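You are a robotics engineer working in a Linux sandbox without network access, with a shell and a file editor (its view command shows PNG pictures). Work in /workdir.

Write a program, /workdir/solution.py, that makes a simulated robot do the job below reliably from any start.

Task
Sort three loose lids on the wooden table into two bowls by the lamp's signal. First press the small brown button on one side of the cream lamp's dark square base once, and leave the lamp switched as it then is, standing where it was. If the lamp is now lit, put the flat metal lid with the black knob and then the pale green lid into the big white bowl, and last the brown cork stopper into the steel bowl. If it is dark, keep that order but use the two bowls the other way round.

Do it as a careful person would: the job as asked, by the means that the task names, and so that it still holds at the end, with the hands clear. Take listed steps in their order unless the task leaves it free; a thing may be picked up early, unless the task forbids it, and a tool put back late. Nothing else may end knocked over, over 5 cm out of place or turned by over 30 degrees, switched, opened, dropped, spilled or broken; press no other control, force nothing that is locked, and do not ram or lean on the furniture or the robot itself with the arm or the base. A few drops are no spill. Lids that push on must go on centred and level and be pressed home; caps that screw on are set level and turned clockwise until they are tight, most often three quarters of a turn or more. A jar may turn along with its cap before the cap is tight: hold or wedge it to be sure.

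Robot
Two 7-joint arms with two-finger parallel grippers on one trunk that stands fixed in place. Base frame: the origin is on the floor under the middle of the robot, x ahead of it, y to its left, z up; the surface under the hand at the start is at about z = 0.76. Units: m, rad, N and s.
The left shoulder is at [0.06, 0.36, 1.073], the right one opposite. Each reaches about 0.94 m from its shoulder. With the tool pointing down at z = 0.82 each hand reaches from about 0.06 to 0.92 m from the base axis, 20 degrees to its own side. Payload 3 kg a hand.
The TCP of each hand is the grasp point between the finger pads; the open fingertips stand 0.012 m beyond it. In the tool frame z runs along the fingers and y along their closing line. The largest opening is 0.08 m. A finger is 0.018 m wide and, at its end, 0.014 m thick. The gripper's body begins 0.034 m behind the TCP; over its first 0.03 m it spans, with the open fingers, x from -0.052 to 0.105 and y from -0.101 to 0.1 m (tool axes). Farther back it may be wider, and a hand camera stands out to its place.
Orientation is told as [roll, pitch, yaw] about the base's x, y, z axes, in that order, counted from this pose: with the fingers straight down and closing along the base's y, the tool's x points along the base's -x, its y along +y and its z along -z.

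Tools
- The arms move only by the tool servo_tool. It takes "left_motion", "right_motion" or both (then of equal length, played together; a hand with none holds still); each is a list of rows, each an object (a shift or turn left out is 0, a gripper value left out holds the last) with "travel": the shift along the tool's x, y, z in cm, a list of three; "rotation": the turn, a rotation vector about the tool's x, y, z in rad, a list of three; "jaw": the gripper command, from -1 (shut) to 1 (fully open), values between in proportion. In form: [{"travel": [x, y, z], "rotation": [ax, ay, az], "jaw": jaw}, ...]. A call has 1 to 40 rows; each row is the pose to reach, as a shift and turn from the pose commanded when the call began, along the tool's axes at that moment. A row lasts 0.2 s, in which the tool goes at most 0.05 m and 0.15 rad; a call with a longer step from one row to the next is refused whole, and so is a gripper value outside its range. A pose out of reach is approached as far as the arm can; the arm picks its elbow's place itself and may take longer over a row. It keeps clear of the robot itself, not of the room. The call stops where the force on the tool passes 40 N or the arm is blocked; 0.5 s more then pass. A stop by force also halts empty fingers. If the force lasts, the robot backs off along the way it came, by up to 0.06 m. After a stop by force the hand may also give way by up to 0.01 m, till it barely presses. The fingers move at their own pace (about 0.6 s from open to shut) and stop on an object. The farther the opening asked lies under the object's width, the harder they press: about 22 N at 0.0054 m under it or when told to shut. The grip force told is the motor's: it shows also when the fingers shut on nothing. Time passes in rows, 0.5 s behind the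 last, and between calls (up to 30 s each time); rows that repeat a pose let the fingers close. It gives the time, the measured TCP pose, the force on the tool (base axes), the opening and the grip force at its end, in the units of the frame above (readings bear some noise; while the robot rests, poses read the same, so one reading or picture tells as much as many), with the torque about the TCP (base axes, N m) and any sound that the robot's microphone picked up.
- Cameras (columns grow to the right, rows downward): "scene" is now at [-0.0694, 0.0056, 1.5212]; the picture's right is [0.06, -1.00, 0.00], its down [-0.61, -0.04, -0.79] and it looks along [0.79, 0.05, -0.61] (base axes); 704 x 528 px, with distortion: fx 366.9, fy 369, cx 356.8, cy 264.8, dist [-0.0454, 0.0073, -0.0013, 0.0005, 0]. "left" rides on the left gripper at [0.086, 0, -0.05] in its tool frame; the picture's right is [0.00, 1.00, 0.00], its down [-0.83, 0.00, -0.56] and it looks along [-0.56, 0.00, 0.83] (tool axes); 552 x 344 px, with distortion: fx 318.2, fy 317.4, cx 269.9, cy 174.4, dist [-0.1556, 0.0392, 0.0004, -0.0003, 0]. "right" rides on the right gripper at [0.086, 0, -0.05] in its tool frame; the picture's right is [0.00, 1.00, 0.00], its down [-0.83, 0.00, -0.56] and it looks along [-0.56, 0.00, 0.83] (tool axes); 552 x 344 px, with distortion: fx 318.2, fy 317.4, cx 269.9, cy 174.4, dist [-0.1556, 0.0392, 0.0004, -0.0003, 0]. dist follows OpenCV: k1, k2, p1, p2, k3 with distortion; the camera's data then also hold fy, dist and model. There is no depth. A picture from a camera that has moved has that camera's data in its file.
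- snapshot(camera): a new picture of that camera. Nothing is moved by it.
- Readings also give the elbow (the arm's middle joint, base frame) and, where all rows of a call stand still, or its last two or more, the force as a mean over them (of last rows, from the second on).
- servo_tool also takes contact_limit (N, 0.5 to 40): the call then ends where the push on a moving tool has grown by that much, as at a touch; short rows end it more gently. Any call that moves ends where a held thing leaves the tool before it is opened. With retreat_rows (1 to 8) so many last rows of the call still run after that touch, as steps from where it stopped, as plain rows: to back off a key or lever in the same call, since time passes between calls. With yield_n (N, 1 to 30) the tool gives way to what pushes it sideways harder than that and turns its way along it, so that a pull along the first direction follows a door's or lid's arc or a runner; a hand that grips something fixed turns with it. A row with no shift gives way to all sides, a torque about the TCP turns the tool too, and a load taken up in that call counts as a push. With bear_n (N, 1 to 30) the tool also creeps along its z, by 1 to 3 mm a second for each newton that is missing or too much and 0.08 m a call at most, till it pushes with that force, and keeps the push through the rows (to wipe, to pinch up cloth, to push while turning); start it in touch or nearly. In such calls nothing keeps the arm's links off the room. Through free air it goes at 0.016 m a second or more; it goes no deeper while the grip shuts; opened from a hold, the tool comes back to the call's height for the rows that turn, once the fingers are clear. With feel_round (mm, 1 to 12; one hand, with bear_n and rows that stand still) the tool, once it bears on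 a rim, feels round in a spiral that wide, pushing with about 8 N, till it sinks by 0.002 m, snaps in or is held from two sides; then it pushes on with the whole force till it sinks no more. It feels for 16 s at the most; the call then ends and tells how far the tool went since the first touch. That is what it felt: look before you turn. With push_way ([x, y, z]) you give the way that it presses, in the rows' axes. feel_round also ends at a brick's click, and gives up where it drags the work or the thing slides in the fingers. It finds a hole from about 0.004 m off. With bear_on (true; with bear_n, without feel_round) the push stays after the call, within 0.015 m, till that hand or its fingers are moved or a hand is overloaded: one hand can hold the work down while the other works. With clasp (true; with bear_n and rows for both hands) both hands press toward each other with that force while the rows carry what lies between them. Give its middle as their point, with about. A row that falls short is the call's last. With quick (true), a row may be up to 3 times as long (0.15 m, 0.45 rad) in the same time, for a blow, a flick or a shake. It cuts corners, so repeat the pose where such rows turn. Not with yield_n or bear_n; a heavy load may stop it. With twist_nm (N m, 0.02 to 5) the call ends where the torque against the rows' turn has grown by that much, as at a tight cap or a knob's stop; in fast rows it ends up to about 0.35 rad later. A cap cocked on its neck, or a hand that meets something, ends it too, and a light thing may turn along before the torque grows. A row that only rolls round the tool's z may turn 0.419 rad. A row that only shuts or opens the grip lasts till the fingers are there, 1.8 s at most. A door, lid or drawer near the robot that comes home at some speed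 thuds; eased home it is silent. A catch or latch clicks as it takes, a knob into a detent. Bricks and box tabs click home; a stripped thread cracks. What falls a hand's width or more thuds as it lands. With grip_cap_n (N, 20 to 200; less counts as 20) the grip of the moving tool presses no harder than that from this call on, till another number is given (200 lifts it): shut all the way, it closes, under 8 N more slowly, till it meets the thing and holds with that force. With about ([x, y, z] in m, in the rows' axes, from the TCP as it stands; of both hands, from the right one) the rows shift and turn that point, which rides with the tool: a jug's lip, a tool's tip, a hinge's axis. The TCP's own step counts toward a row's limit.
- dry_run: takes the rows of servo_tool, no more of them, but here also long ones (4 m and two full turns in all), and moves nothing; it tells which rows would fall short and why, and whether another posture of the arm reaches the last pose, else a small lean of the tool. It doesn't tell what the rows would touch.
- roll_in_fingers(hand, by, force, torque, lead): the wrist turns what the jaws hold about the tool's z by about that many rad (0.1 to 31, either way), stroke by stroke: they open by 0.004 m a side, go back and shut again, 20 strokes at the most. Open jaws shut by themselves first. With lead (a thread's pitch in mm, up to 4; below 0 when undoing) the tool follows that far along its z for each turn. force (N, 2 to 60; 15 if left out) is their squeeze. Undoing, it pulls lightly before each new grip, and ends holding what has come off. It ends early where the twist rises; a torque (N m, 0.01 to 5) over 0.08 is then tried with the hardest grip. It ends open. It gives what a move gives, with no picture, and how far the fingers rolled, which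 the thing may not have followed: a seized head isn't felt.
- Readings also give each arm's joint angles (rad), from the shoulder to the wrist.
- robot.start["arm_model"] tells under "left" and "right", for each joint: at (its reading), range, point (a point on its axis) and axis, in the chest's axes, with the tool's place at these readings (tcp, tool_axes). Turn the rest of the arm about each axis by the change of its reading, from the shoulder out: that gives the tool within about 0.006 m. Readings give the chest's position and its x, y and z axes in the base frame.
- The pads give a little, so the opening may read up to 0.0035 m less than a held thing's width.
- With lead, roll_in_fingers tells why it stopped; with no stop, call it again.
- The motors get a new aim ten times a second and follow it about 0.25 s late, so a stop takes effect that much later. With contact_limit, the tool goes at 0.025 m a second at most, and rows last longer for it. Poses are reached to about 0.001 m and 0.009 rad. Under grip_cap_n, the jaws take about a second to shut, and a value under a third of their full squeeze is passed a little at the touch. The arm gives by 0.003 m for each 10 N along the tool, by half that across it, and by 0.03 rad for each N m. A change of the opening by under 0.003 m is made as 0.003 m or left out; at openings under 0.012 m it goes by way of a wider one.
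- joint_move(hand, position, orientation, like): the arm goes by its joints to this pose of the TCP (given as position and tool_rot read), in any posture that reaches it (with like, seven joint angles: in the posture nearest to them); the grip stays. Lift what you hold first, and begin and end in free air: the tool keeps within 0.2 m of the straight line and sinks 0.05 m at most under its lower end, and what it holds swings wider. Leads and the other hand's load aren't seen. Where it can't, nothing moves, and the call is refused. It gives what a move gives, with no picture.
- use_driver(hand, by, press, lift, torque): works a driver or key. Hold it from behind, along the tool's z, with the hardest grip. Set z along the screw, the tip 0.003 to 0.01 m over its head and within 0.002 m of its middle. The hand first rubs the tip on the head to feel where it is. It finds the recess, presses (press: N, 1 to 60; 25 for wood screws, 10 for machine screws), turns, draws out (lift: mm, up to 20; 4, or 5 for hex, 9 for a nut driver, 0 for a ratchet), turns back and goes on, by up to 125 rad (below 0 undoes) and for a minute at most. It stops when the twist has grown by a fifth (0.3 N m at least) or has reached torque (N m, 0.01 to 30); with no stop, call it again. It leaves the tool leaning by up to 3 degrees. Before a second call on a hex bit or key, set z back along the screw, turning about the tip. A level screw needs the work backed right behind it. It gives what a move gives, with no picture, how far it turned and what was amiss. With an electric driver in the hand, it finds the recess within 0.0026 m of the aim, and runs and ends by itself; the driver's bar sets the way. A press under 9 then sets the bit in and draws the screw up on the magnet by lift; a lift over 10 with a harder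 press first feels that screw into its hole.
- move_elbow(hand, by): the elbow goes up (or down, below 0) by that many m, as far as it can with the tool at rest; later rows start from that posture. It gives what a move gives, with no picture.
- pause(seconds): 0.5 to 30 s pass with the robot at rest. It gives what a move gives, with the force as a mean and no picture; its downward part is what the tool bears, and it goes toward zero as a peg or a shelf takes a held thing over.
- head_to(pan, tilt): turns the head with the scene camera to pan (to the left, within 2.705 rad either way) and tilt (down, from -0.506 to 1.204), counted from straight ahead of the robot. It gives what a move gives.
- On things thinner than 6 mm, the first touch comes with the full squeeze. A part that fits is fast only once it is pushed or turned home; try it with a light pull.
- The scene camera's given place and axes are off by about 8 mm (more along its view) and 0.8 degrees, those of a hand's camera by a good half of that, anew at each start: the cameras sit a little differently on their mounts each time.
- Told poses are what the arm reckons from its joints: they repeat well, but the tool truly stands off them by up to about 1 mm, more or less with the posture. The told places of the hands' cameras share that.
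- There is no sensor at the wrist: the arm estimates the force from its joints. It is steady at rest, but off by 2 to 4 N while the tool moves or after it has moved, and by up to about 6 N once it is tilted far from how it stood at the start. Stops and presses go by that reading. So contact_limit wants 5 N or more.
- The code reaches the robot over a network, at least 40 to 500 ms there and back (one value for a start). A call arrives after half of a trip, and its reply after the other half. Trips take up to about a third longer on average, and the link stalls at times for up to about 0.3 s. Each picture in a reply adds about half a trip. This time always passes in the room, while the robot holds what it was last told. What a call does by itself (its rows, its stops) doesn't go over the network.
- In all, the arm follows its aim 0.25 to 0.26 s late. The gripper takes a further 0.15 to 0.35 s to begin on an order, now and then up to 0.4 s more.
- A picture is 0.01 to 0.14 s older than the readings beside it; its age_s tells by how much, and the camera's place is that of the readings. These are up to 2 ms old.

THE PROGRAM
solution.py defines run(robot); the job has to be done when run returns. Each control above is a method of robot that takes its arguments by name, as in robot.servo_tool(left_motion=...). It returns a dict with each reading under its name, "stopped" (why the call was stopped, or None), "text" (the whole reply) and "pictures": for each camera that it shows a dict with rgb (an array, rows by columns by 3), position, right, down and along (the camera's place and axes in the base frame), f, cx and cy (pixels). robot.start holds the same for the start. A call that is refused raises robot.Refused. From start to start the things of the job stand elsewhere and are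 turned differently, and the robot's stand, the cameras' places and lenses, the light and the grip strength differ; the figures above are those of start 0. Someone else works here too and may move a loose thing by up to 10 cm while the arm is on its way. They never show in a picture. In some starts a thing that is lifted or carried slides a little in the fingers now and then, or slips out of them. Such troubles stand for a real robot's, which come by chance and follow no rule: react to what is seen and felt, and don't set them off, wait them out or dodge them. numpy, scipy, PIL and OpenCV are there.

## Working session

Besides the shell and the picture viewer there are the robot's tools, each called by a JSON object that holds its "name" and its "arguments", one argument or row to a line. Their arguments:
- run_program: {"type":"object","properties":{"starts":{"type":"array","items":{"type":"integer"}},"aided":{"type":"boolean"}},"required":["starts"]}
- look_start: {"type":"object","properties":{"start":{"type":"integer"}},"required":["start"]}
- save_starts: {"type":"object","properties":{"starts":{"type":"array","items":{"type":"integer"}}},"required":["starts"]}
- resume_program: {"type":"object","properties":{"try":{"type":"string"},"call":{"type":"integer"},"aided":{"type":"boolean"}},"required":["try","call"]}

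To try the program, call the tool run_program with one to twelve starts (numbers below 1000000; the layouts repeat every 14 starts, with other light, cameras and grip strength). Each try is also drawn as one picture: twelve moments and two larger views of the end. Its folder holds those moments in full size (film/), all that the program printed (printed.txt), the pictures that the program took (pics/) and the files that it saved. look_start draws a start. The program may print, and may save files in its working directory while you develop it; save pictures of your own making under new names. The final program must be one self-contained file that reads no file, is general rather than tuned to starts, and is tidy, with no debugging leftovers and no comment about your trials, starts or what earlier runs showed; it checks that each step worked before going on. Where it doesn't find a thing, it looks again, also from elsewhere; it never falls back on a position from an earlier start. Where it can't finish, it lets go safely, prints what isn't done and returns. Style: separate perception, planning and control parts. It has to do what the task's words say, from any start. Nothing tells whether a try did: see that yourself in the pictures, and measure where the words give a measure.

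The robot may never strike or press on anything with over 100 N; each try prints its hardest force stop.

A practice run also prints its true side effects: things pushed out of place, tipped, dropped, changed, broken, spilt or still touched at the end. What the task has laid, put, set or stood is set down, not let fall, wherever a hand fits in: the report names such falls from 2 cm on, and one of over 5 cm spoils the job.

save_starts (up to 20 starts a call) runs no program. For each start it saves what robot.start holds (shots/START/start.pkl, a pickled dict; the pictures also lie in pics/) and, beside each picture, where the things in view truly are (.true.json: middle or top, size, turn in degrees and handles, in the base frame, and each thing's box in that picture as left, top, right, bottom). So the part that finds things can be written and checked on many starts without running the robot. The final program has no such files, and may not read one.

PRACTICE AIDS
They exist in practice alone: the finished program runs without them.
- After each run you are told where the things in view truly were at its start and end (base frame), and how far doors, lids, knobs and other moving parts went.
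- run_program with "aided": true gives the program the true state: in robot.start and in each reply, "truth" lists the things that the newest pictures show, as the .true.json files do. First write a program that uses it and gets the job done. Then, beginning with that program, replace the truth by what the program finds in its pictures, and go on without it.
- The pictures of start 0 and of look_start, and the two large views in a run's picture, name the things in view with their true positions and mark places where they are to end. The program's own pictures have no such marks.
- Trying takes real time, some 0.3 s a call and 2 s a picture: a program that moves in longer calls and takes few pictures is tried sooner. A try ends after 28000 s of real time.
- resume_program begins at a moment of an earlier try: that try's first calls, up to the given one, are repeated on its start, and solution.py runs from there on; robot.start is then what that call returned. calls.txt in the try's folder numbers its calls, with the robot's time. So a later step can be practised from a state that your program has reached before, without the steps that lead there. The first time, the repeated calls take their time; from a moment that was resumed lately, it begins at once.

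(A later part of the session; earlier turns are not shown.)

View /workdir/runs/025_start97/film.png

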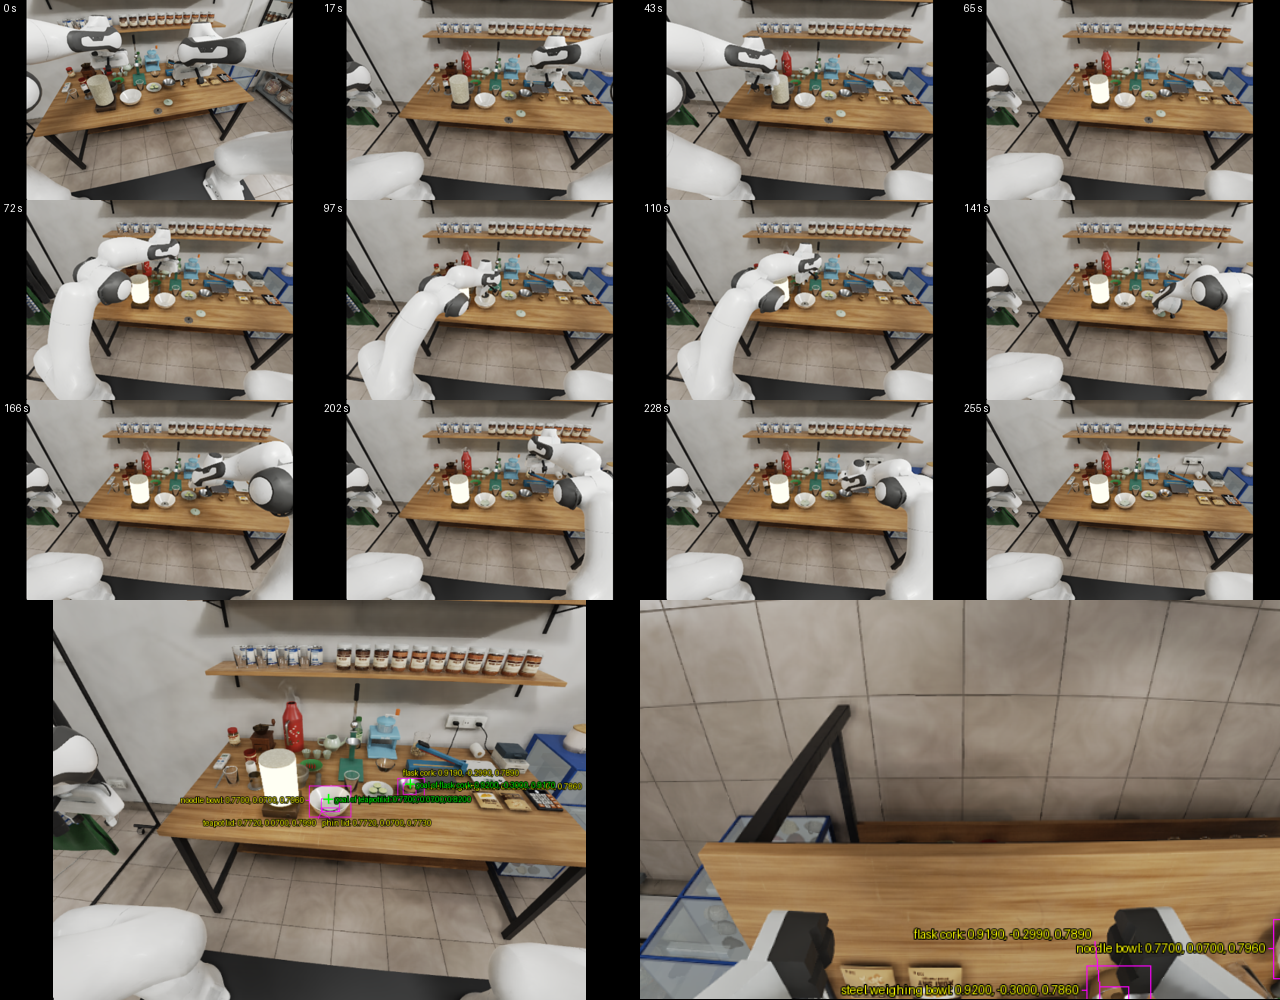

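View /workdir/runs/025_start93/film.png

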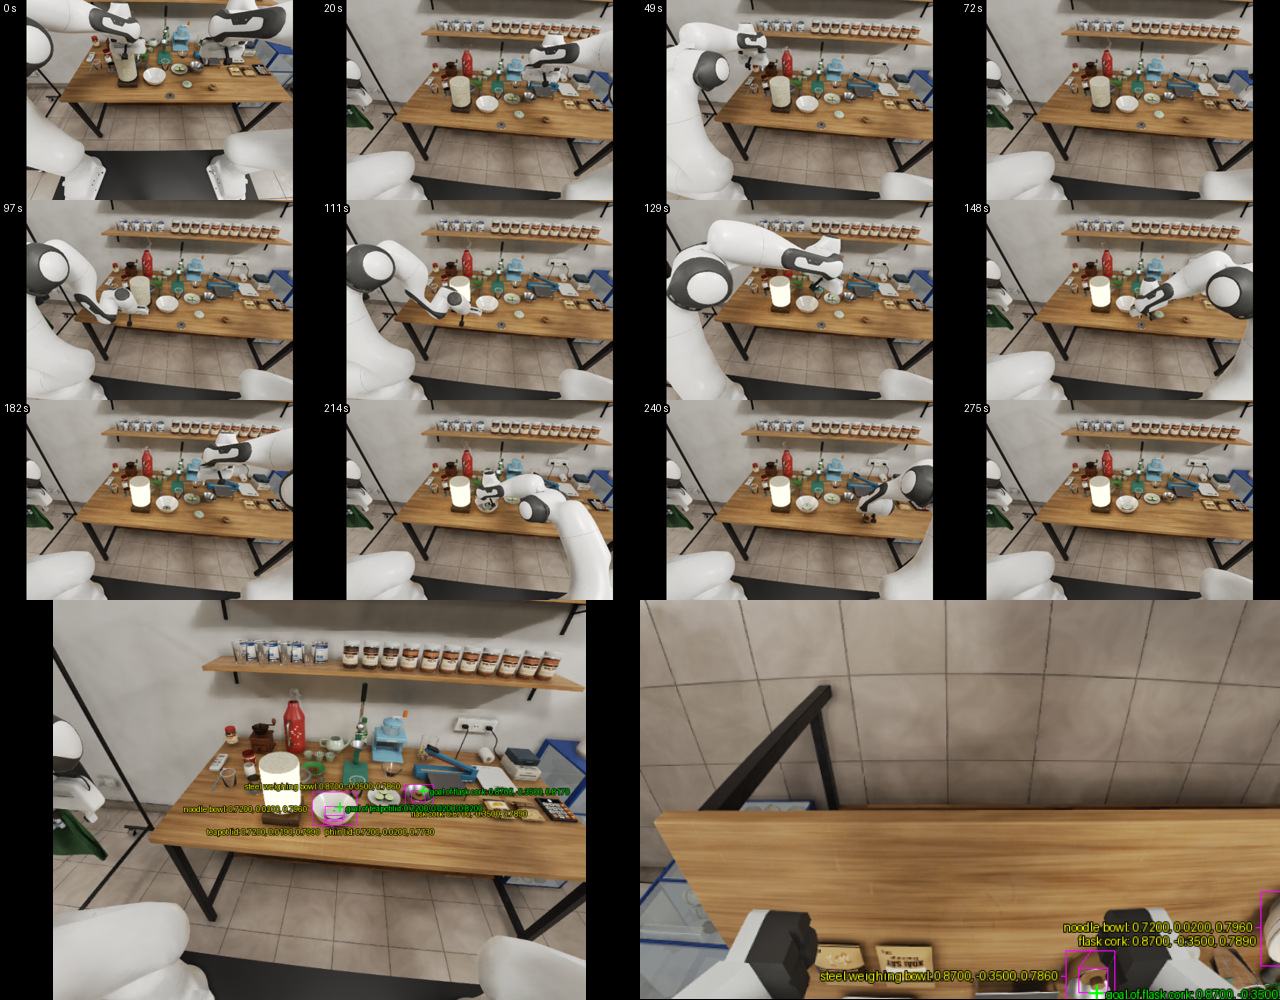

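```bash
cd /workdir && ls runs/025_start93/pics | grep png && cat dev/p4.py
```

```text
000_left.png
000_right.png
000_scene.png
004_right.png
005_left.png
007_scene.png
009_right.png
012_right.png
014_right.png
018_left.png
021_left.png
023_left.png
028_right.png
030_right.png
033_right.png
035_right.png
039_left.png
042_left.png
044_left.png
047_left.png
049_left.png
059_scene.png
061_left.png
064_left.png
069_right.png
072_right.png
078_right.png
087_right.png
090_right.png
093_right.png
096_right.png
102_right.png
111_right.png
114_right.png
116_right.png
119_right.png
122_right.png
127_right.png
136_right.png


# ======================================================================
# Control
# ======================================================================

ATTEMPTS = 8
TOUCH = 7.0                 # the push at which a guarded move ends


class Setback(Exception):
    """A step did not work out."""


class OutOfReach(Setback):
    """The arm did not get to a pose."""


class Stopped(Setback):
    """A move ended at a touch, or because the hand lost what it held."""


class Link:
    """The robot's controls, with its latest readings and the clicks heard so far."""

    def __init__(self, robot):
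        self.robot = robot
        self.readings = robot.start
        self.clicks = 0

    def call(self, control, **arguments):
        try:
            reply = getattr(self.robot, control)(**arguments)
        except self.robot.Refused as refusal:
            raise Setback(f"{control} was refused: {refusal}") from refusal
        self.clicks += str(reply.get("heard")).count("click")
        if "left_position" in reply:
            self.readings = reply
        return reply

    def picture(self, camera):
        return self.call("snapshot", camera=camera)["pictures"][camera]


class Arm:
    """One arm with its gripper and camera."""

    def __init__(self, link, hand):
        self.link, self.hand = link, hand
        self.first_picture = link.robot.start["pictures"][hand]
        self.camera = HandCamera(self.first_picture, self.pose)
        self.rest_joints = None

    def reading(self, name):
        return np.array(self.link.readings[f"{self.hand}_{name}"], float)

    @property
    def opening(self):
        return float(self.reading("gripper_width"))

    @property
    def pose(self):
        at = self.reading("position")
        axes = Rotation.from_euler("xyz", self.reading("tool_rot")).as_matrix() @ FINGERS_DOWN
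        aside = axes[:, 2] * (1, 1, 0)
        lean = aside / np.sinc(np.arccos(np.clip(-axes[2, 2], -1, 1)) / np.pi)
        turn = Pose(at, 0.0, lean).axes.T @ axes
        roll, bend, spin = self.reading("joint angles")[4:]
        rough_yaw = bearing(self.hand, at) + SIDE[self.hand] * (spin + roll * np.cos(bend))
        return Pose(at, wrapped(-heading_of(turn[:, 0]), rough_yaw), lean)

    def play(self, rows, opening=None, touch=None):
        if opening is not None:
            jaw = float(np.clip(2 * opening / FULL_OPENING - 1, -1, 1))
            rows = [{**row, "jaw": jaw} for row in rows]
        limit = {"contact_limit": touch} if touch else {}
        return self.link.call("servo_tool", **{f"{self.hand}_motion": rows}, **limit)["stopped"]

    def move(self, *way, pace=0.04, opening=None, touch=None):
        """Go through the poses, by at most pace in a row, and check the arrival."""
        poses = [self.pose]
        for goal in way:
            last = poses[-1]
            length = np.linalg.norm(goal.at - last.at)
            count = int(max(length / pace, last.turn_to(goal) / 0.122)) + 1
            poses += [last.toward(goal, (k + 1) / count) for k in range(count)]
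        poses = poses[1:] + [way[-1]]
        for first in range(0, len(poses), 40):
            now = self.pose
            rows = [{"travel": (100 * (pose.at - now.at) @ now.axes).tolist(),
                     "rotation": Rotation.from_matrix(now.axes.T @ pose.axes).as_rotvec().tolist()}
                    for pose in poses[first:first + 40]]
            stopped = self.play(rows, opening, touch)
            if stopped:
                raise Stopped(f"the {self.hand} arm was stopped: {stopped}")
        now = self.pose
        if np.linalg.norm(now.at - way[-1].at) > 0.005 or abs(now.axes - way[-1].axes).max() > 0.05:
            raise OutOfReach(f"the {self.hand} arm fell short of its pose")

    def feel_toward(self, goal, pace):
        """Go toward the goal till a touch; one that is not felt a second time was noise."""
        for _ in range(2):
            with contextlib.suppress(Stopped):
                self.move(goal, pace=pace, touch=TOUCH)
                return True
        return False

    def set_opening(self, opening):
        self.play([{}, {}], opening)

    def rise(self):
        """Go straight up from among the things."""
        pose = self.pose
        if pose.at[2] < TABLE + CLEAR_HEIGHT - 0.01:
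            self.move(drawn_in(self.hand, pose.at_height(CLEAR_HEIGHT)), pace=0.025)

    def cross_over(self, goal):
        """Bring the empty hand to the goal, by a way above everything on the table."""
        self.rise()
        high = [drawn_in(self.hand, pose.at_height(TRAVEL_HEIGHT)) for pose in (self.pose, goal)]
        way = [drawn_in(self.hand, high[0].toward(high[1], part)) for part in np.linspace(0, 1, 4)]
        if goal.at[2] < TABLE + CLEAR_HEIGHT:
            way.append(drawn_in(self.hand, goal.at_height(CLEAR_HEIGHT)))
        self.move(*way, goal, opening=FULL_OPENING)

    def rest(self):
        """Go to the rest pose, and there unwind the joints if the arm has changed its posture."""
        home = rest_pose(self.hand)
        try:
            if np.linalg.norm(self.pose.at - home.at) > 0.02:
                self.cross_over(home)
        except OutOfReach:
            # A flipped wrist bends only a little, so the hand goes home with its fingers ahead.
            for at in (self.pose.at_height(TRAVEL_HEIGHT).at, home.at):
                with contextlib.suppress(OutOfReach):
                    self.move(Pose(at, self.pose.yaw, 0.9 * level(bearing(self.hand, at))))
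        joints = self.reading("joint angles")
        if self.rest_joints is None:
            self.rest_joints = joints
        if abs(joints - self.rest_joints).max() > 0.9:
            with contextlib.suppress(Setback):
                self.link.call("joint_move", hand=self.hand, like=self.rest_joints.tolist(),
                               position=home.at.tolist(), orientation=[0, 0, 0])

    def travel(self, goal):
        """Cross over to the goal; where the arm's posture is in the way, do so by way of rest."""
        try:
            self.cross_over(goal)
        except OutOfReach:
            self.rest()
            self.cross_over(goal)

    def look(self, held=None):
        """A view from the hand's camera; held is the hull of what hides part of it."""
        return self.camera.view(self.link.picture(self.hand), self.opening, held)

    def holds(self, grasp):
        return self.opening > 0.4 * grasp.width and self.reading("finger_force") > 5


class Senses:
    """Moves the cameras about, one arm at a time, and keeps the scene up to date."""

    def __init__(self, link):
        self.link = link
        self.arms = {hand: Arm(link, hand) for hand in SIDE}
        self.scene = Scene()

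    def rest(self, hands=tuple(SIDE)):
        for hand in hands:
            self.arms[hand].rest()

    def arm_alone(self, hand):
        """This arm, with the other one out of its way."""
        self.rest([other for other in SIDE if other != hand])
        return self.arms[hand]

    def look_from(self, hand, pose):
        arm = self.arm_alone(hand)
        with contextlib.suppress(OutOfReach):
            arm.travel(pose)
        return arm.look()

    def looks_at(self, point):
        """Views of a place from one direction after another."""
        out = [hand for hand, arm in self.arms.items() if flat_distance(arm.pose.at, point) < 0.3]
        hand = out[0] if out else nearest_hand(point)
        for back, turn in ((0.04, 0.0), (0.08, 0.9), (0.08, -0.9)):
            yield self.look_from(hand, overlook(hand, point, back, turn))

    def calibrate(self):
        self.rest()
        for hand, arm in self.arms.items():
            pictures = [arm.first_picture, self.link.picture(hand)]
            if not arm.camera.calibrate(pictures, arm.opening):
                print(f"The {hand} camera does not show its fingers; its told place is used.")

    def survey(self, shapes):
        """Search the work area for these shapes; tell those that were not found."""
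        missing = list(shapes)
        for stations in survey_rounds():
            views = [self.look_from(hand, drawn_in(hand, pose)) for hand, pose in stations]
            for shape in tuple(missing):
                thing = find_standing(views, shape)
                if thing:
                    self.scene.things[shape] = thing
                    missing.remove(shape)
            low = [thing for thing in self.scene.things.values() if thing.shape is not SHADE]
            self.scene.ground += [(view, open_ground(view, low)) for view in views]
            if not missing:
                break
        return missing

    def update(self, view, shape, least_move=0.0, second_view=None):
        """Note where the view shows a thing that was seen before; tell whether it does.

        With a second view, a lid is also looked for lying on its side or its back.
        """
        old = self.scene.things[shape]
        if shape in BOWLS:
            new = tracked(view, old, 0.015) or best_fit([view], [old], 0.13)
        else:
            bowls = [bowl for bowl in map(self.scene.things.get, BOWLS)
                     if flat_distance(bowl.foot, old.middle) < 0.2]
            new = next(filter(None, (find_in_bowl([view], shape, bowl) for bowl in bowls)), None)
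            if not new and second_view:
                new = find_fallen([view, second_view], shape, old.middle, bowls)
            new = new or best_fit([view], [Thing(shape, on_table(old.middle))], 0.14)
        if new and flat_distance(new.middle, old.middle) >= least_move:
            self.scene.things[shape] = new
        return bool(new)

    def locate(self, shape, may_have_toppled=False):
        """Take a fresh look at a thing and its neighbours; tell whether it was found."""
        first = None
        for view in self.looks_at(self.scene.things[shape].middle):
            for other in BOWLS + LIDS:
                if other is not shape and view.sees(self.scene.things[other].hull).mean() > 0.9:
                    self.update(view, other, least_move=0.02)
            if (first or not may_have_toppled) and self.update(view, shape, second_view=first):
                return True
            first = first or view
        return self.update(first, shape) or not self.survey([shape])

    def read_lamp(self):
        """The shade as the head's camera sees it, and whether it is lit."""
        self.rest()
        for pan, tilt in ((0.1, 0.70), (0.5, 0.62), (-0.4, 0.62)):
            self.link.call("head_to", pan=pan, tilt=tilt)
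            view = View(self.link.picture("scene"))
            shade = find_standing([view], SHADE)
            if shade:
                return shade, is_lit(view, shade)
        raise Setback("the lamp was not found")

    def note_base(self, view, reach):
        base = find_base(view, self.scene.things[SHADE].foot, reach)
        if base:
            self.scene.base = base
            self.scene.things[SHADE] = Thing(SHADE, base.foot)
        return base

    def locate_button(self):
        """The hand that looks at the button, the button's place, and the way it faces."""
        foot = self.scene.things[SHADE].foot
        hand = nearest_hand(foot)
        if not any(self.note_base(self.look_from(hand, overlook(hand, foot, 0.23, turn)), 0.12)
                   for turn in (0.0, 0.5, -0.5)):
            raise Setback("the lamp's base was not found")
        for side in sorted(self.scene.base.normals, key=lambda normal: normal[0])[:3]:
            pose = side_look(self.scene.base, side)
            for hand in sorted(SIDE, key=lambda hand: hand != nearest_hand(foot)):
                if (side @ level(bearing(hand, pose.at)) < 0.3 and within_reach(hand, pose)
                        and self.scene.gaps(pose.place(HAND_BODY)).min() > 0.015):
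                    view = self.look_from(hand, pose)
                    base = self.note_base(view, 0.02)
                    normal = base and max(base.normals, key=side.dot)
                    button = base and find_button(view, base, normal)
                    if button is not None:
                        return hand, button, normal
        raise Setback("the lamp's button was not found")


class Job:
    """The steps of the task, each checked before the next begins."""

    def __init__(self, robot):
        self.link = Link(robot)
        self.senses = Senses(self.link)
        self.scene = self.senses.scene
        self.grasp = None
        self.upset = set()      # lids that were touched or lost in a move that went wrong
        self.to_do = ["press the lamp's button"] + [f"sort the {lid.name}" for lid in LIDS]

    @property
    def busy_arm(self):
        return self.senses.arms[self.grasp.hand]

    def do(self):
        self.senses.calibrate()
        self.scene.things[SHADE], was_lit = self.senses.read_lamp()
        missing = self.senses.survey(BOWLS + LIDS)
        if missing:
            raise Setback("not found: " + ", ".join(shape.name for shape in missing))
        lit = self.switch_lamp(was_lit)
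        print("The lamp is now", "lit." if lit else "dark.")
        self.to_do.pop(0)
        first, last = BOWLS if lit else BOWLS[::-1]
        for shape, bowl in zip(LIDS, (first, first, last)):
            self.put_into(shape, bowl)
            self.to_do.pop(0)

    # ------------------------------------------------------------ the lamp

    def switch_lamp(self, was_lit):
        """Press the button once and tell whether the lamp is then lit."""
        earlier_clicks = self.link.clicks
        for depth, pace in ((0.004, 0.0025), (0.006, 0.005), (0.008, 0.010)):
            try:
                self.press(*self.senses.locate_button(), depth, pace)
            except Setback as setback:
                print(f"Pressing the button: {setback}.")
            lit = self.senses.read_lamp()[1]
            if lit != was_lit or (self.link.clicks - earlier_clicks) % 2:
                return lit
        raise Setback("the button did not switch the lamp")

    def press(self, hand, button, normal, depth, pace):
        """Push the button in and let it out in one stroke.

        The lamp is light: a pause would let it creep away from the finger and
        free the button, and the stroke slants down to keep it from sliding.
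        """
        arm = self.senses.arm_alone(hand)
        press = plan_press(self.scene, hand, button, normal)
        if not press:
            raise Setback("the hand has no room at the button")
        arm.move(press.off(0.07, 0.10), press.off(0.05, 0.035), pace=0.02)
        seen = find_button(arm.look(), self.scene.base, normal)
        if seen is None or np.linalg.norm(seen - button) > 0.006:
            raise Setback("the button is not where it was")
        press.touch = press.touch.shifted(seen - button)
        ready, home = press.off(0.004, 0.0045), press.off(-depth, -0.003)
        try:
            arm.move(press.off(0.02, 0.0045), ready, pace=0.005)
            arm.move(home, home, ready, pace=pace)
        finally:
            arm.move(press.off(0.02), press.off(0.05, 0.035), press.off(0.07, 0.10), pace=0.02)

    # ------------------------------------------------------------ the lids

    def put_into(self, shape, bowl):
        """Bring a lid into a bowl, and go on till a picture shows it there."""
        things = self.scene.things
        if not self.scene.contents(things[bowl]) and not self.senses.locate(bowl):
            raise Setback(f"the {bowl.name} was not found again")
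        was_set_in = False
        for attempt in range(ATTEMPTS + 1):
            if not self.senses.locate(shape, may_have_toppled=shape in self.upset):
                if not was_set_in:
                    raise Setback(f"the {shape.name} was not found again")
                print(f"The {shape.name} was set into the {bowl.name}, but no picture shows it.")
                return
            if things[bowl].holds(things[shape]):
                print(f"The {shape.name} is in the {bowl.name}.")
                return
            if attempt < ATTEMPTS:
                was_set_in = self.transfer(shape, bowl)
        raise Setback(f"the {shape.name} did not get into the {bowl.name}")

    def transfer(self, shape, bowl):
        """Move a lid once, to its bowl or on the way there; tell whether it was set in."""
        grasp, spot = plan_transfer(self.scene, self.scene.things[shape], self.scene.things[bowl])
        if not grasp:
            raise Setback(f"no hand can bring the {shape.name} to the {bowl.name}")
        try:
            self.pick_up(grasp)
            if spot is None:
                self.set_in(bowl)
                return True
            self.set_on([spot])
        except Setback as setback:
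            print(f"Moving the {shape.name}: {setback}.")
            self.free_hand()
        return False

    def pick_up(self, grasp):
        """Come down on the lid in stages, following it in the picture, and grip it."""
        arm = self.senses.arm_alone(grasp.hand)
        arm.travel(grasp.pose.at_height(CLEAR_HEIGHT))
        for height in (0.09, 0.02, 0.02, 0.02, 0.02):
            above = grasp.pose.shifted(height * UP)
            arm.move(above, pace=0.02, opening=grasp.opening(PLAY_BEFORE))
            shift = np.zeros(3)
            if in_sight(self.scene, above, grasp.lid):
                lid = tracked(arm.look(), grasp.lid, 0.015)
                if not lid:
                    raise Setback("it is no longer where it was")
                shift = lid.foot - grasp.lid.foot
                grasp = replace(grasp, lid=lid, pose=grasp.pose.shifted(shift))
            if height < 0.05 and np.linalg.norm(shift) < 0.003:
                break
        self.grasp = grasp
        arm.move(grasp.pose.shifted(0.016 * UP), pace=0.004, touch=TOUCH)
        arm.feel_toward(grasp.pose, 0.004)
        if arm.pose.at[2] > grasp.pose.at[2] + 0.004:
            raise Setback("something is in the way of the fingers")
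        arm.set_opening(0.0)
        width, shape = arm.opening, grasp.lid.shape
        if min(abs(width - shape.knob_width), abs(width - shape.foot_width)) > 0.005:
            arm.set_opening(grasp.opening(PLAY_BEFORE))
            raise Setback(f"the fingers shut to {width:.3f} m instead of {grasp.width:.3f} m")
        self.grasp = replace(grasp, width=width)

    def check_grip(self):
        if not self.busy_arm.holds(self.grasp):
            raise Setback("it left the fingers")

    def carry(self, end):
        """Lift the held lid and bring it above the pose."""
        arm = self.busy_arm
        way = plan_carry(self.scene, self.grasp, arm.pose, end)
        arm.move(*(drawn_in(arm.hand, pose) for pose in way), pace=0.027)
        self.check_grip()

    def release_in(self, bowl):
        seat = self.scene.seat_in(self.scene.things[bowl], self.grasp.lid.shape)
        release = plan_release(self.scene, self.grasp, seat, self.scene.things[bowl])[1]
        if not release:
            raise Setback(f"the hand does not get into the {bowl.name}")
        return release

    def set_in(self, bowl):
        """Carry the held lid to the bowl, measure the bowl's place anew, and set the lid in."""
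        arm, held = self.busy_arm, self.grasp.in_hand
        self.carry(short_of(self.release_in(bowl)))
        if not self.senses.update(arm.look(held), bowl):
            arm.rise()
            if not self.senses.update(arm.look(held), bowl):
                self.free_hand()
                self.senses.locate(bowl)
                raise Setback(f"the {bowl.name} did not show where it was")
        self.set_down(self.release_in(bowl))

    def set_on(self, spots):
        """Set the held lid on the first of these places that the hand can get to."""
        for spot in spots:
            release = plan_release(self.scene, self.grasp, spot)[1]
            if release:
                self.set_down(release)
                return
        raise Setback("there is no free place to set it down")

    def set_down(self, release):
        """Go down from above till the lid rests or the hand can go no deeper, and let go."""
        arm = self.busy_arm
        self.carry(release)
        if arm.feel_toward(release.shifted(0.012 * UP), 0.005):
            self.check_grip()
            with contextlib.suppress(Stopped):
                arm.move(release, pace=0.0015, touch=TOUCH)
        self.check_grip()
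        if arm.pose.at[2] > release.at[2] + 0.025:
            raise Setback("something is in the way of setting it down")
        self.let_go()

    def let_go(self):
        arm, grasp, self.grasp = self.busy_arm, self.grasp, None
        shape = grasp.lid.shape
        self.scene.things[shape] = Thing(shape, on_table(arm.pose.at))
        arm.set_opening(max(arm.opening, grasp.opening(PLAY_AFTER)))
        arm.move(drawn_in(arm.hand, arm.pose.shifted(0.03 * UP)), pace=0.01)

    def free_hand(self):
        """After a setback, set a lid that is still held on the table, and leave it."""
        if self.grasp and self.busy_arm.holds(self.grasp):
            try:
                self.set_on(free_spots(self.scene, self.grasp.lid.shape, self.grasp.lid.foot))
            except Setback as setback:
                print(f"Putting the lid back: {setback}.")
        if self.grasp:
            self.upset.add(self.grasp.lid.shape)
            if self.busy_arm.holds(self.grasp):
                self.busy_arm.feel_toward(self.busy_arm.pose.at_height(0.02), 0.004)
            self.let_go()

    def withdraw(self):
        for step in (self.free_hand, self.senses.rest):
            try:
                step()
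            except Setback as setback:
                print(f"Withdrawing: {setback}.")


def run(robot):
    job = Job(robot)
    try:
        job.do()
    except Setback as setback:
        print(f"Giving up: {setback}.")
    finally:
        job.withdraw()
        print("Not done: " + "; ".join(job.to_do) + "." if job.to_do else "The job is done.")
```

```bash
cd /workdir && cat dev/p2.py
```

```text
# ======================================================================
# Perception
# ======================================================================

def sample(image, u, v):
    """Image values at the pixels (u, v); zero outside the image."""
    values = cv2.remap(image, np.float32(np.atleast_2d(u)), np.float32(np.atleast_2d(v)),
                       cv2.INTER_LINEAR)
    return values.reshape(np.shape(u) + image.shape[2:])


def climb(score, start, steps):
    """The nearest peak of score, and its height."""
    start, steps = np.asarray(start, float), np.asarray(steps, float)
    simplex = np.vstack([np.zeros(len(start)), np.eye(len(start))])
    peak = minimize(lambda x: -score(start + x * steps), simplex[0], method="Nelder-Mead",
                    options={"initial_simplex": simplex, "xatol": 0.05, "fatol": 1e-3})
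    return start + peak.x * steps, -peak.fun


class View:
    """A picture without lens distortion, with its camera's pose.

    mount corrects the told pose by a shift in the camera's axes and a roll;
    blockers are clouds of points, in the told camera's axes, that hide the scene.
    """

    MARGIN = 50

    def __init__(self, picture, mount=(0.0, 0.0, 0.0, 0.0), blockers=()):
        self.told_axes = np.column_stack([picture[key] for key in ("right", "down", "along")])
        self.told_position = np.asarray(picture["position"], float)
        self.remount(mount)
        self.focal = float(picture["f"])
        self.centre = (float(picture["cx"]) + self.MARGIN, float(picture["cy"]) + self.MARGIN)
        lens = np.array([[self.focal, 0, picture["cx"]],
                         [0, picture.get("fy", self.focal), picture["cy"]], [0, 0, 1]])
        ideal = np.array([[self.focal, 0, self.centre[0]],
                          [0, self.focal, self.centre[1]], [0, 0, 1]])
        rows, columns = np.shape(picture["rgb"])[:2]
        u, v = cv2.initUndistortRectifyMap(
            lens, np.asarray(picture.get("dist", np.zeros(5)), float), None, ideal,
            (columns + 2 * self.MARGIN, rows + 2 * self.MARGIN), cv2.CV_32FC1)
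        logs = cv2.remap(np.log(np.float32(picture["rgb"]) + 8), u, v, cv2.INTER_LINEAR,
                         borderMode=cv2.BORDER_REPLICATE)
        red, green, blue = cv2.split(logs)
        # The channels are lightness, warmth and greenness.
        self.image = cv2.merge([(red + 2 * green + blue) / 4, red - blue,
                                green - (red + blue) / 2])
        hidden = np.uint8((u < 1) | (v < 1) | (u > columns - 2) | (v > rows - 2))
        for cloud in blockers:
            pixels = np.int32(self.project(self.told_position + cloud @ self.told_axes.T))
            cv2.fillConvexPoly(hidden, cv2.convexHull(pixels.T.copy()), 1)
        self.clear = np.float32(1 - cv2.dilate(hidden, np.ones((5, 5), np.uint8)))
        self._cache = {}

    def remount(self, mount):
        self.position = self.told_position + self.told_axes @ mount[:3]
        self.axes = self.told_axes @ Rotation.from_rotvec(mount[3] * UP).as_matrix()

    def project(self, points):
        x, y, z = np.moveaxis((points - self.position) @ self.axes, -1, 0)
        z = np.maximum(z, 1e-3)
        return self.focal * x / z + self.centre[0], self.focal * y / z + self.centre[1]

    def sees(self, points):
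        return sample(self.clear, *self.project(points)) > 0.5

    def pixel_size(self, point):
        return np.linalg.norm(point - self.position) / self.focal

    def smooth(self, blur):
        if ("smooth", blur) not in self._cache:
            self._cache["smooth", blur] = cv2.GaussianBlur(self.image, (0, 0), blur)
        return self._cache["smooth", blur]

    def lightness(self, points):
        return sample(self.smooth(1.0), *self.project(points))[..., 0]

    @cached_property
    def tinted(self):
        """The picture in colours by which the table's wood is (0, 1, 0) and grey is (any, 0, 0)."""
        pixels = self.smooth(2.0)[self.clear > 0][::7]
        warm = (pixels[:, 1] > 0.4) & (abs(pixels[:, 2]) < 0.25)
        wood = np.median(pixels[warm] if warm.any() else pixels, axis=0)
        lightness, warmth, greenness = cv2.split(self.smooth(1.0))
        warmth = warmth / max(wood[1], 0.4)
        return cv2.merge([lightness - wood[0], warmth, greenness - warmth * wood[2]])

    def tints(self, points):
        return sample(self.tinted, *self.project(points))

    def edges(self, blur):
        """The direction of edges as (cos, sin) of twice its angle, nearly free of contrast."""
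        blur = 2 ** (round(2 * np.log2(np.clip(blur, 1.0, 8.0))) / 2)
        if ("edges", blur) not in self._cache:
            down, right = np.gradient(self.smooth(blur) * np.float32([1, 0.7, 1]), axis=(0, 1))
            energy = (right ** 2 + down ** 2).sum(2)
            norm = 0.6 * energy + 0.4 * cv2.GaussianBlur(energy, (0, 0), 2.5 * blur)
            norm += np.float32(0.010 / blur) ** 2
            self._cache["edges", blur] = self.clear[..., None] * cv2.merge([
                (down ** 2 - right ** 2).sum(2) / norm, -2 * (right * down).sum(2) / norm,
                self.clear])
        return self._cache["edges", blur]

    def edge_support(self, origins, points, tangents, blur, curved=False):
        """For an outline put at each origin: its share that lies on edges, and that is in view.

        A curved outline gains nothing from edges that all run one way, like the wood's grain.
        """
        near = np.float32((np.atleast_2d(origins) - self.position) @ self.axes)
        points, tangents = np.float32(points @ self.axes), np.float32(tangents @ self.axes)
        depth = np.maximum(near[:, 2:] + points[:, 2], 1e-3)
        x, y = (near[:, :1] + points[:, 0]) / depth, (near[:, 1:2] + points[:, 1]) / depth
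        dx, dy = tangents[:, 0] - x * tangents[:, 2], tangents[:, 1] - y * tangents[:, 2]
        found = sample(self.edges(blur), self.focal * x + self.centre[0],
                       self.focal * y + self.centre[1])
        in_view = found[..., 2].mean(1)
        wanted = np.array([dx * dx - dy * dy, 2 * dx * dy]) * (found[..., 2]
                                                               / (dx * dx + dy * dy + 1e-6))
        found = np.moveaxis(found[..., :2], -1, 0)
        support = (wanted * found).mean(2).sum(0)
        if curved:
            main_way = wanted.mean(2) / np.maximum(in_view, 0.01)
            support -= (main_way * found.mean(2)).sum(0)
            support /= np.maximum(1 - (main_way ** 2).sum(0), 0.7)
        return support, in_view

    def step_up(self, dark, bright, most):
        """The mean rise of lightness from the dark points to the bright ones."""
        rise = self.lightness(bright) - self.lightness(dark)
        return (np.tanh(rise / most) * (self.sees(dark) & self.sees(bright))).mean(-1)


class HandCamera:
    """A hand's camera, whose true place on its mount is measured by the finger pads."""

    def __init__(self, picture, pose):
        view = View(picture)
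        self.axes = pose.axes.T @ view.told_axes
        self.position = pose.axes.T @ (view.told_position - pose.at)
        self.mount = np.zeros(4)

    def calibrate(self, pictures, opening):
        """Fit the dark pads' outline in pictures with different backgrounds."""
        points, outward = [], []
        for side, part in itertools.product((-1, 1), np.linspace(0.1, 0.9, 9)):
            inner = side * opening / 2
            points += [(0.009, inner + side * 0.0088, -0.003 + 0.014 * part),
                       (0.009 - 0.012 * part, inner + side * 0.0077, -0.004),
                       (0.009, inner + side * 0.008 * part, 0.011)]
            outward += [(0, side, 0), (0, side, 0), (0, 0, 1.4)]
        points = (np.array(points) - self.position) @ self.axes
        outward = np.array(outward) @ self.axes
        views = [View(picture) for picture in pictures]

        def contrast(outline, width):
            return np.mean([view.step_up(*(view.position + (outline + way * outward) @ view.axes.T
                                           for way in (-width, width)), 1.0)
                            for view in views], axis=0)

        def fine(mount):
            return contrast(Rotation.from_rotvec(-mount[3] * UP).apply(points - mount[:3]), 0.0004)

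        shifts = lattice(span(0.016, 0.001), span(0.016, 0.001), span(0.028, 0.002))
        scores = np.concatenate([contrast(points - some[:, None], 0.001)
                                 for some in np.array_split(shifts, 8)])
        peaks = [climb(fine, np.append(shifts[k], 0), (0.0007, 0.0007, 0.0015, 0.008))
                 for k in np.argsort(-scores)[:5]]
        mount, score = max(peaks, key=lambda peak: peak[1])
        if score > 0.2:
            self.mount = mount
        return score > 0.2

    def view(self, picture, opening, held=None):
        """The picture less the fingers and what they hold (points in the tool's axes)."""
        blockers = [] if held is None else [(held - self.position) @ self.axes]
        for side in (-1, 1):
            for profile in (((0.0, 0.012), (0.015, 0.012), (0.0, -0.005), (0.015, -0.005)),
                            ((0.006, -0.004), (0.015, -0.003), (0.013, -0.03), (0.03, -0.03))):
                corners = [(x, side * (opening / 2 + y), z)
                           for y, z in profile for x in (-0.01, 0.01)]
                blockers.append((np.array(corners) - self.position) @ self.axes)
        return View(picture, self.mount, blockers)


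# ---------------------------------------------------------------- round things

SLIDE, TURN, FLOAT = 2, 3, 5    # freedom of a fit: along the table; also in heading; every way


def unhidden(thing, points, eye):
    """Which points the thing itself leaves in sight of the eye; all are counted from its foot."""
    shape, axis = thing.shape, thing.axis
    rays = (eye - points) / np.linalg.norm(eye)
    shown = np.ones(len(points), bool)
    for radius, height in shape.rings:
        rise = height - points @ axis
        ahead = rise / (rays @ axis + 1e-9)
        through = np.linalg.norm(points + ahead[:, None] * rays - height * axis, axis=1) < radius
        shown &= (abs(rise) < 2e-4) | (ahead < 0) | (through if shape.floor else ~through)
    probes = points + shape.radius * np.array([0.1, 0.3, 0.6, 1.0, 1.4])[:, None, None] * rays
    along = probes @ axis
    out_squared = (probes ** 2).sum(-1) - along ** 2
    for (top_radius, top), (low_radius, low) in shape.walls:
        inside = (low < along) & (along < top) & (out_squared < min(top_radius, low_radius) ** 2)
        shown &= ~inside.any(0)
    return shown


def outline(thing, eye):
    """The edges of a thing that show from the eye: points from its foot, and tangents."""
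    shape, axis = thing.shape, thing.axis
    eye = eye - thing.foot
    quarter_turn = np.cross(axis, np.eye(3))
    points, tangents = [], []
    for index, (radius, height) in enumerate(shape.rings):
        count = 48 if index == 0 else 10 if shape.floor else int(10 + 24 * radius / shape.radius)
        around = spokes(axis, count)
        points.append(height * axis + radius * around)
        tangents.append(around @ quarter_turn)
    aside = eye @ quarter_turn / np.linalg.norm(eye)
    slant = np.linalg.norm(aside) + 1e-9
    for wall, side in itertools.product(shape.walls, (-aside / slant, aside / slant)):
        top, low = (height * axis + radius * side for radius, height in wall)
        length = np.linalg.norm(top - low)
        count = int(12 * slant * length / shape.radius)
        points.append(np.linspace(low, top, count + 2)[1:-1])
        tangents.append(np.tile((top - low) / length, (count, 1)))
    points, tangents = np.vstack(points), np.vstack(tangents)
    shown = unhidden(thing, points, eye)
    return points[shown], tangents[shown]


def edge_match(views, thing, shifts, coarseness):
    """How well the thing, moved by each shift, lies on the pictures' edges (at best about 1)."""
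    support, in_view = np.zeros((2, len(shifts)))
    for view in views:
        blur = coarseness * thing.shape.radius / view.pixel_size(thing.middle)
        share, seen = view.edge_support(thing.foot + shifts, *outline(thing, view.position), blur,
                                        curved=True)
        support += share
        in_view += seen
    return support / np.maximum(in_view, 0.7 if len(views) == 1 else 1.0)


def stands_out(views, thing):
    """Whether the colours differ between the inside and the outside of a thing's widest edge."""
    radius, height = thing.shape.rings[0]
    inner, outer = (thing.ring(part * radius, height) for part in (0.8, 1.2))
    steps = [(view.tints(inner) - view.tints(outer))[view.sees(inner)] for view in views]
    return np.median(np.linalg.norm(np.vstack(steps), axis=1)) > 0.2


def colour_fits(views, thing):
    """Whether the thing's broad face and its knob show in their right colours."""
    shape = thing.shape
    parts = (0.3, 0.55, 0.7, 0.85) if shape.floor else (0.55, 0.7, 0.85)
    face = np.vstack([thing.ring(shape.radius * part, shape.rings[0][1]) for part in parts])
    knob = thing.ring(0.003, shape.rings[1][1] - 0.002, 6)
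    face, knob = (np.vstack([view.tints(points)[view.sees(points)] for view in views])
                  for points in (face, knob))
    if len(face) < 30 or (shape in LIDS and not len(knob)):
        return False
    # Shiny things mirror the wood in part, so their cooler parts tell their warmth.
    ranks = (78 if shape.gleaming else 50, 25, 80)
    tint = [np.percentile(channel, rank) for channel, rank in zip(face.T, ranks)]
    if not all(low < value < high for value, (low, high) in zip(tint, shape.tint)):
        return False
    if shape not in LIDS:
        return True
    if thing.axis[2] < 0.2:
        return shape is CORK or stands_out(views, thing)
    if shape.dark_knob:
        return np.percentile(knob[:, 0], 25) < tint[0] - 0.6
    return np.median(knob[:, 0]) > tint[0] - 0.5


def sharpened(views, thing, freedom=SLIDE):
    """The thing moved to where it fits best."""
    across = spokes(thing.axis, 4)[:2]

    def moved(x):
        forward, left, *tilt, rise = np.pad(x, (0, FLOAT - freedom))
        axis = thing.axis + tilt @ across
        return laid(thing.shape, thing.bottom + (forward, left, rise), axis / np.linalg.norm(axis))

    steps = np.array([0.002, 0.002, 0.12, 0.12, 0.002][:freedom])
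    best = 0 * steps
    for coarseness, size in ((0.05, 1.0), (0.02, 0.4)):
        best, score = climb(lambda x: edge_match(views, moved(x), NO_SHIFT, coarseness)[0],
                            best, size * steps)
    return replace(moved(best), score=score)


def candidates(views, guesses, reach, count, freedom=SLIDE):
    """The best few distinct fits within reach (along x and y) of the guesses."""
    step = guesses[0].shape.radius / 11
    shifts = lattice(span(reach, step), span(reach, step), [0.0])
    peaks = []
    for guess in guesses:
        useful = [view for view in views if view.sees(guess.middle + shifts).any()]
        scores = edge_match(useful, guess, shifts, 0.05)
        for _ in range(2):
            best = np.argmax(scores)
            peaks.append(replace(guess, foot=guess.foot + shifts[best], score=scores[best]))
            scores[flat_distance(shifts, shifts[best]) < 4 * step] = -1
    distinct = []
    for peak in sorted(peaks, key=lambda peak: -peak.score):
        if len(distinct) < count and all(flat_distance(peak.middle, other.middle) > 3 * step
                                         or peak.axis @ other.axis < 0.85 for other in distinct):
            distinct.append(peak)
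    return [sharpened(views, peak, freedom) for peak in distinct]


def best_of(fits):
    return max(filter(None, fits), key=lambda fit: fit.score, default=None)


def best_fit(views, guesses, reach, count=8, freedom=SLIDE):
    """The best fit near the guesses that has the right edges and colours, or None."""
    return best_of(fit for fit in candidates(views, guesses, reach, count, freedom)
                   if fit.score > fit.shape.least_match and colour_fits(views, fit))


def tracked(view, thing, reach):
    """The thing measured anew if it is still within reach of its place, else None."""
    fit = best_of(candidates([view], [thing], reach, 2))
    near = flat_distance(fit.foot, thing.foot) < 1.2 * reach
    return fit if near and fit.score > 0.9 * thing.shape.least_match else None


def agreed(views, thing):
    """The mean of each view's own fit near a rough one, as no two cameras quite agree; or None."""
    views = [view for view in views if view.sees(thing.hull).mean() > 0.7]
    fits = [best_of(candidates([view], [thing], 0.012, 2)) for view in views]
    votes = [colour_fits([view], fit) for view, fit in zip(views, fits)]
    if not views or np.mean(votes) < 0.5:
        return None
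    scores = [fit.score for fit in fits]
    if (np.mean(scores) + max(scores)) / 2 < thing.shape.least_match:
        return None
    return replace(thing, foot=np.mean([fit.foot for fit in fits], axis=0), score=np.mean(scores))


def find_standing(views, shape):
    """A shape that stands anywhere in the work area, or None."""
    tiles = lattice(*(np.arange(low + 0.1, high, 0.2) for low, high in WORK_AREA), [TABLE])
    rough = candidates(views, [Thing(shape, foot) for foot in tiles], 0.1, 8)
    return best_of(agreed(views, fit) for fit in rough)


def find_in_bowl(views, shape, bowl):
    """A lid that lies in the bowl, perhaps askew or on another lid, or None."""
    guesses = [Thing(shape, bowl.on_axis(bowl.shape.floor + rise), axis)
               for rise in (0.0, 0.018) for axis in (UP, *tilted(0.4, 4))]
    lid = best_fit(views, guesses, bowl.shape.radius - shape.radius, 8, FLOAT)
    return lid if lid and bowl.holds(lid) else None


def find_fallen(views, shape, around, bowls):
    """A lid near a place, any way up or on a bowl's rim, or None. It takes two views to tell."""
    axes = [axis for tilt in shape.rests for axis in tilted(tilt, 24)]
    guesses = [laid(shape, on_table(around), axis) for axis in (UP, -UP, *axes)]
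    fits = [best_fit(views, guesses[:2], 0.2), best_fit(views, guesses[2:], 0.2, 24, TURN)]
    fits += [best_fit(views, [Thing(shape, bowl.on_axis(bowl.shape.height))], bowl.shape.radius)
             for bowl in bowls]
    return best_of(fits)
```

```bash
cd /workdir && ls dev && grep -n "def survey_rounds" -A28 dev/p3.py && python -c "
from PIL import Image
import glob
fs=['009_right','012_right','014_right','018_left','021_left','023_left','028_right','030_right','033_right','035_right']
W=Image.new('RGB',(552*3,344*4))
for i,f in enumerate(fs):
    W.paste(Image.open('runs/025_start93/pics/'+f+'.png').convert('RGB'),(552*(i%3),344*(i//3)))
W.save('/tmp/s93.png')
"
```

```text
aided.py
base.py
build.sh
cam.py
data.py
drops.sh
ed.py
exp1.py
exp2.py
exp_dark.py
exp_drop.py
exp_drop2.py
fitgeo.py
mont.py
p1.py
p2.py
p2b.py
p3.py
p4.py
rep.sh
t1.py
t10.py
t11.py
t12.py
t13.py
t14.py
t15.py
t16.py
t17.py
t18.py
t19.py
t2.py
t20.py
t21.py
t22.py
t23.py
t24.py
t25.py
t3.py
t4.py
t5.py
t6.py
t7.py
t8.py
t9.py
tail.py
truecal.pkl
util.py
util2.py
v1
v2
v3
197:def survey_rounds():
198-    """Rows of (hand, pose) that show the work area, each row from other places."""
199-    for x, ys in ((0.62, (-0.52, -0.28, -0.04, 0.18)), (0.74, (0.40, 0.10, -0.20, -0.55)),
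200-                  (0.48, (-0.65, -0.35, 0.05, 0.35))):
201-        points = [np.array([x, y, TABLE + TRAVEL_HEIGHT]) for y in ys]
202-        yield [(nearest_hand(point), Pose(point)) for point in points]
203-
204-
205-def side_look(base, normal):
206-    """A pose from which the hand's camera faces one side of the lamp's base."""
207-    return Pose(base.side_middle(normal) + 0.115 * normal + 0.10 * UP,
208-                heading_of(-normal), -0.45 * normal)
209-
210-
211-def short_of(release):
212-    """A pose from which the held lid does not hide the bowl that lies under the release pose."""
213-    camera_side = -level(release.yaw)
214-    return release.shifted(-0.12 * max(0.0, release.lean @ camera_side) * camera_side)
215-
216-
217-def in_sight(scene, pose, lid):
218-    """Whether the hand's camera sees the lid's face, with no known thing in between."""
219-    eye = pose.place(CAMERA_PLACE)
220-    if abs((eye - lid.middle) @ lid.axis) < 0.25 * np.linalg.norm(eye - lid.middle):
221-        return False
222-    rim = lid.ring(0.5 * lid.shape.radius, lid.shape.rings[0][1], 6)
223-    rays = eye + np.linspace(0, 1, 16)[:, None, None] * (rim - eye)
224-    return scene.gaps(rays, (lid.shape,)).min() > 0
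225-
```

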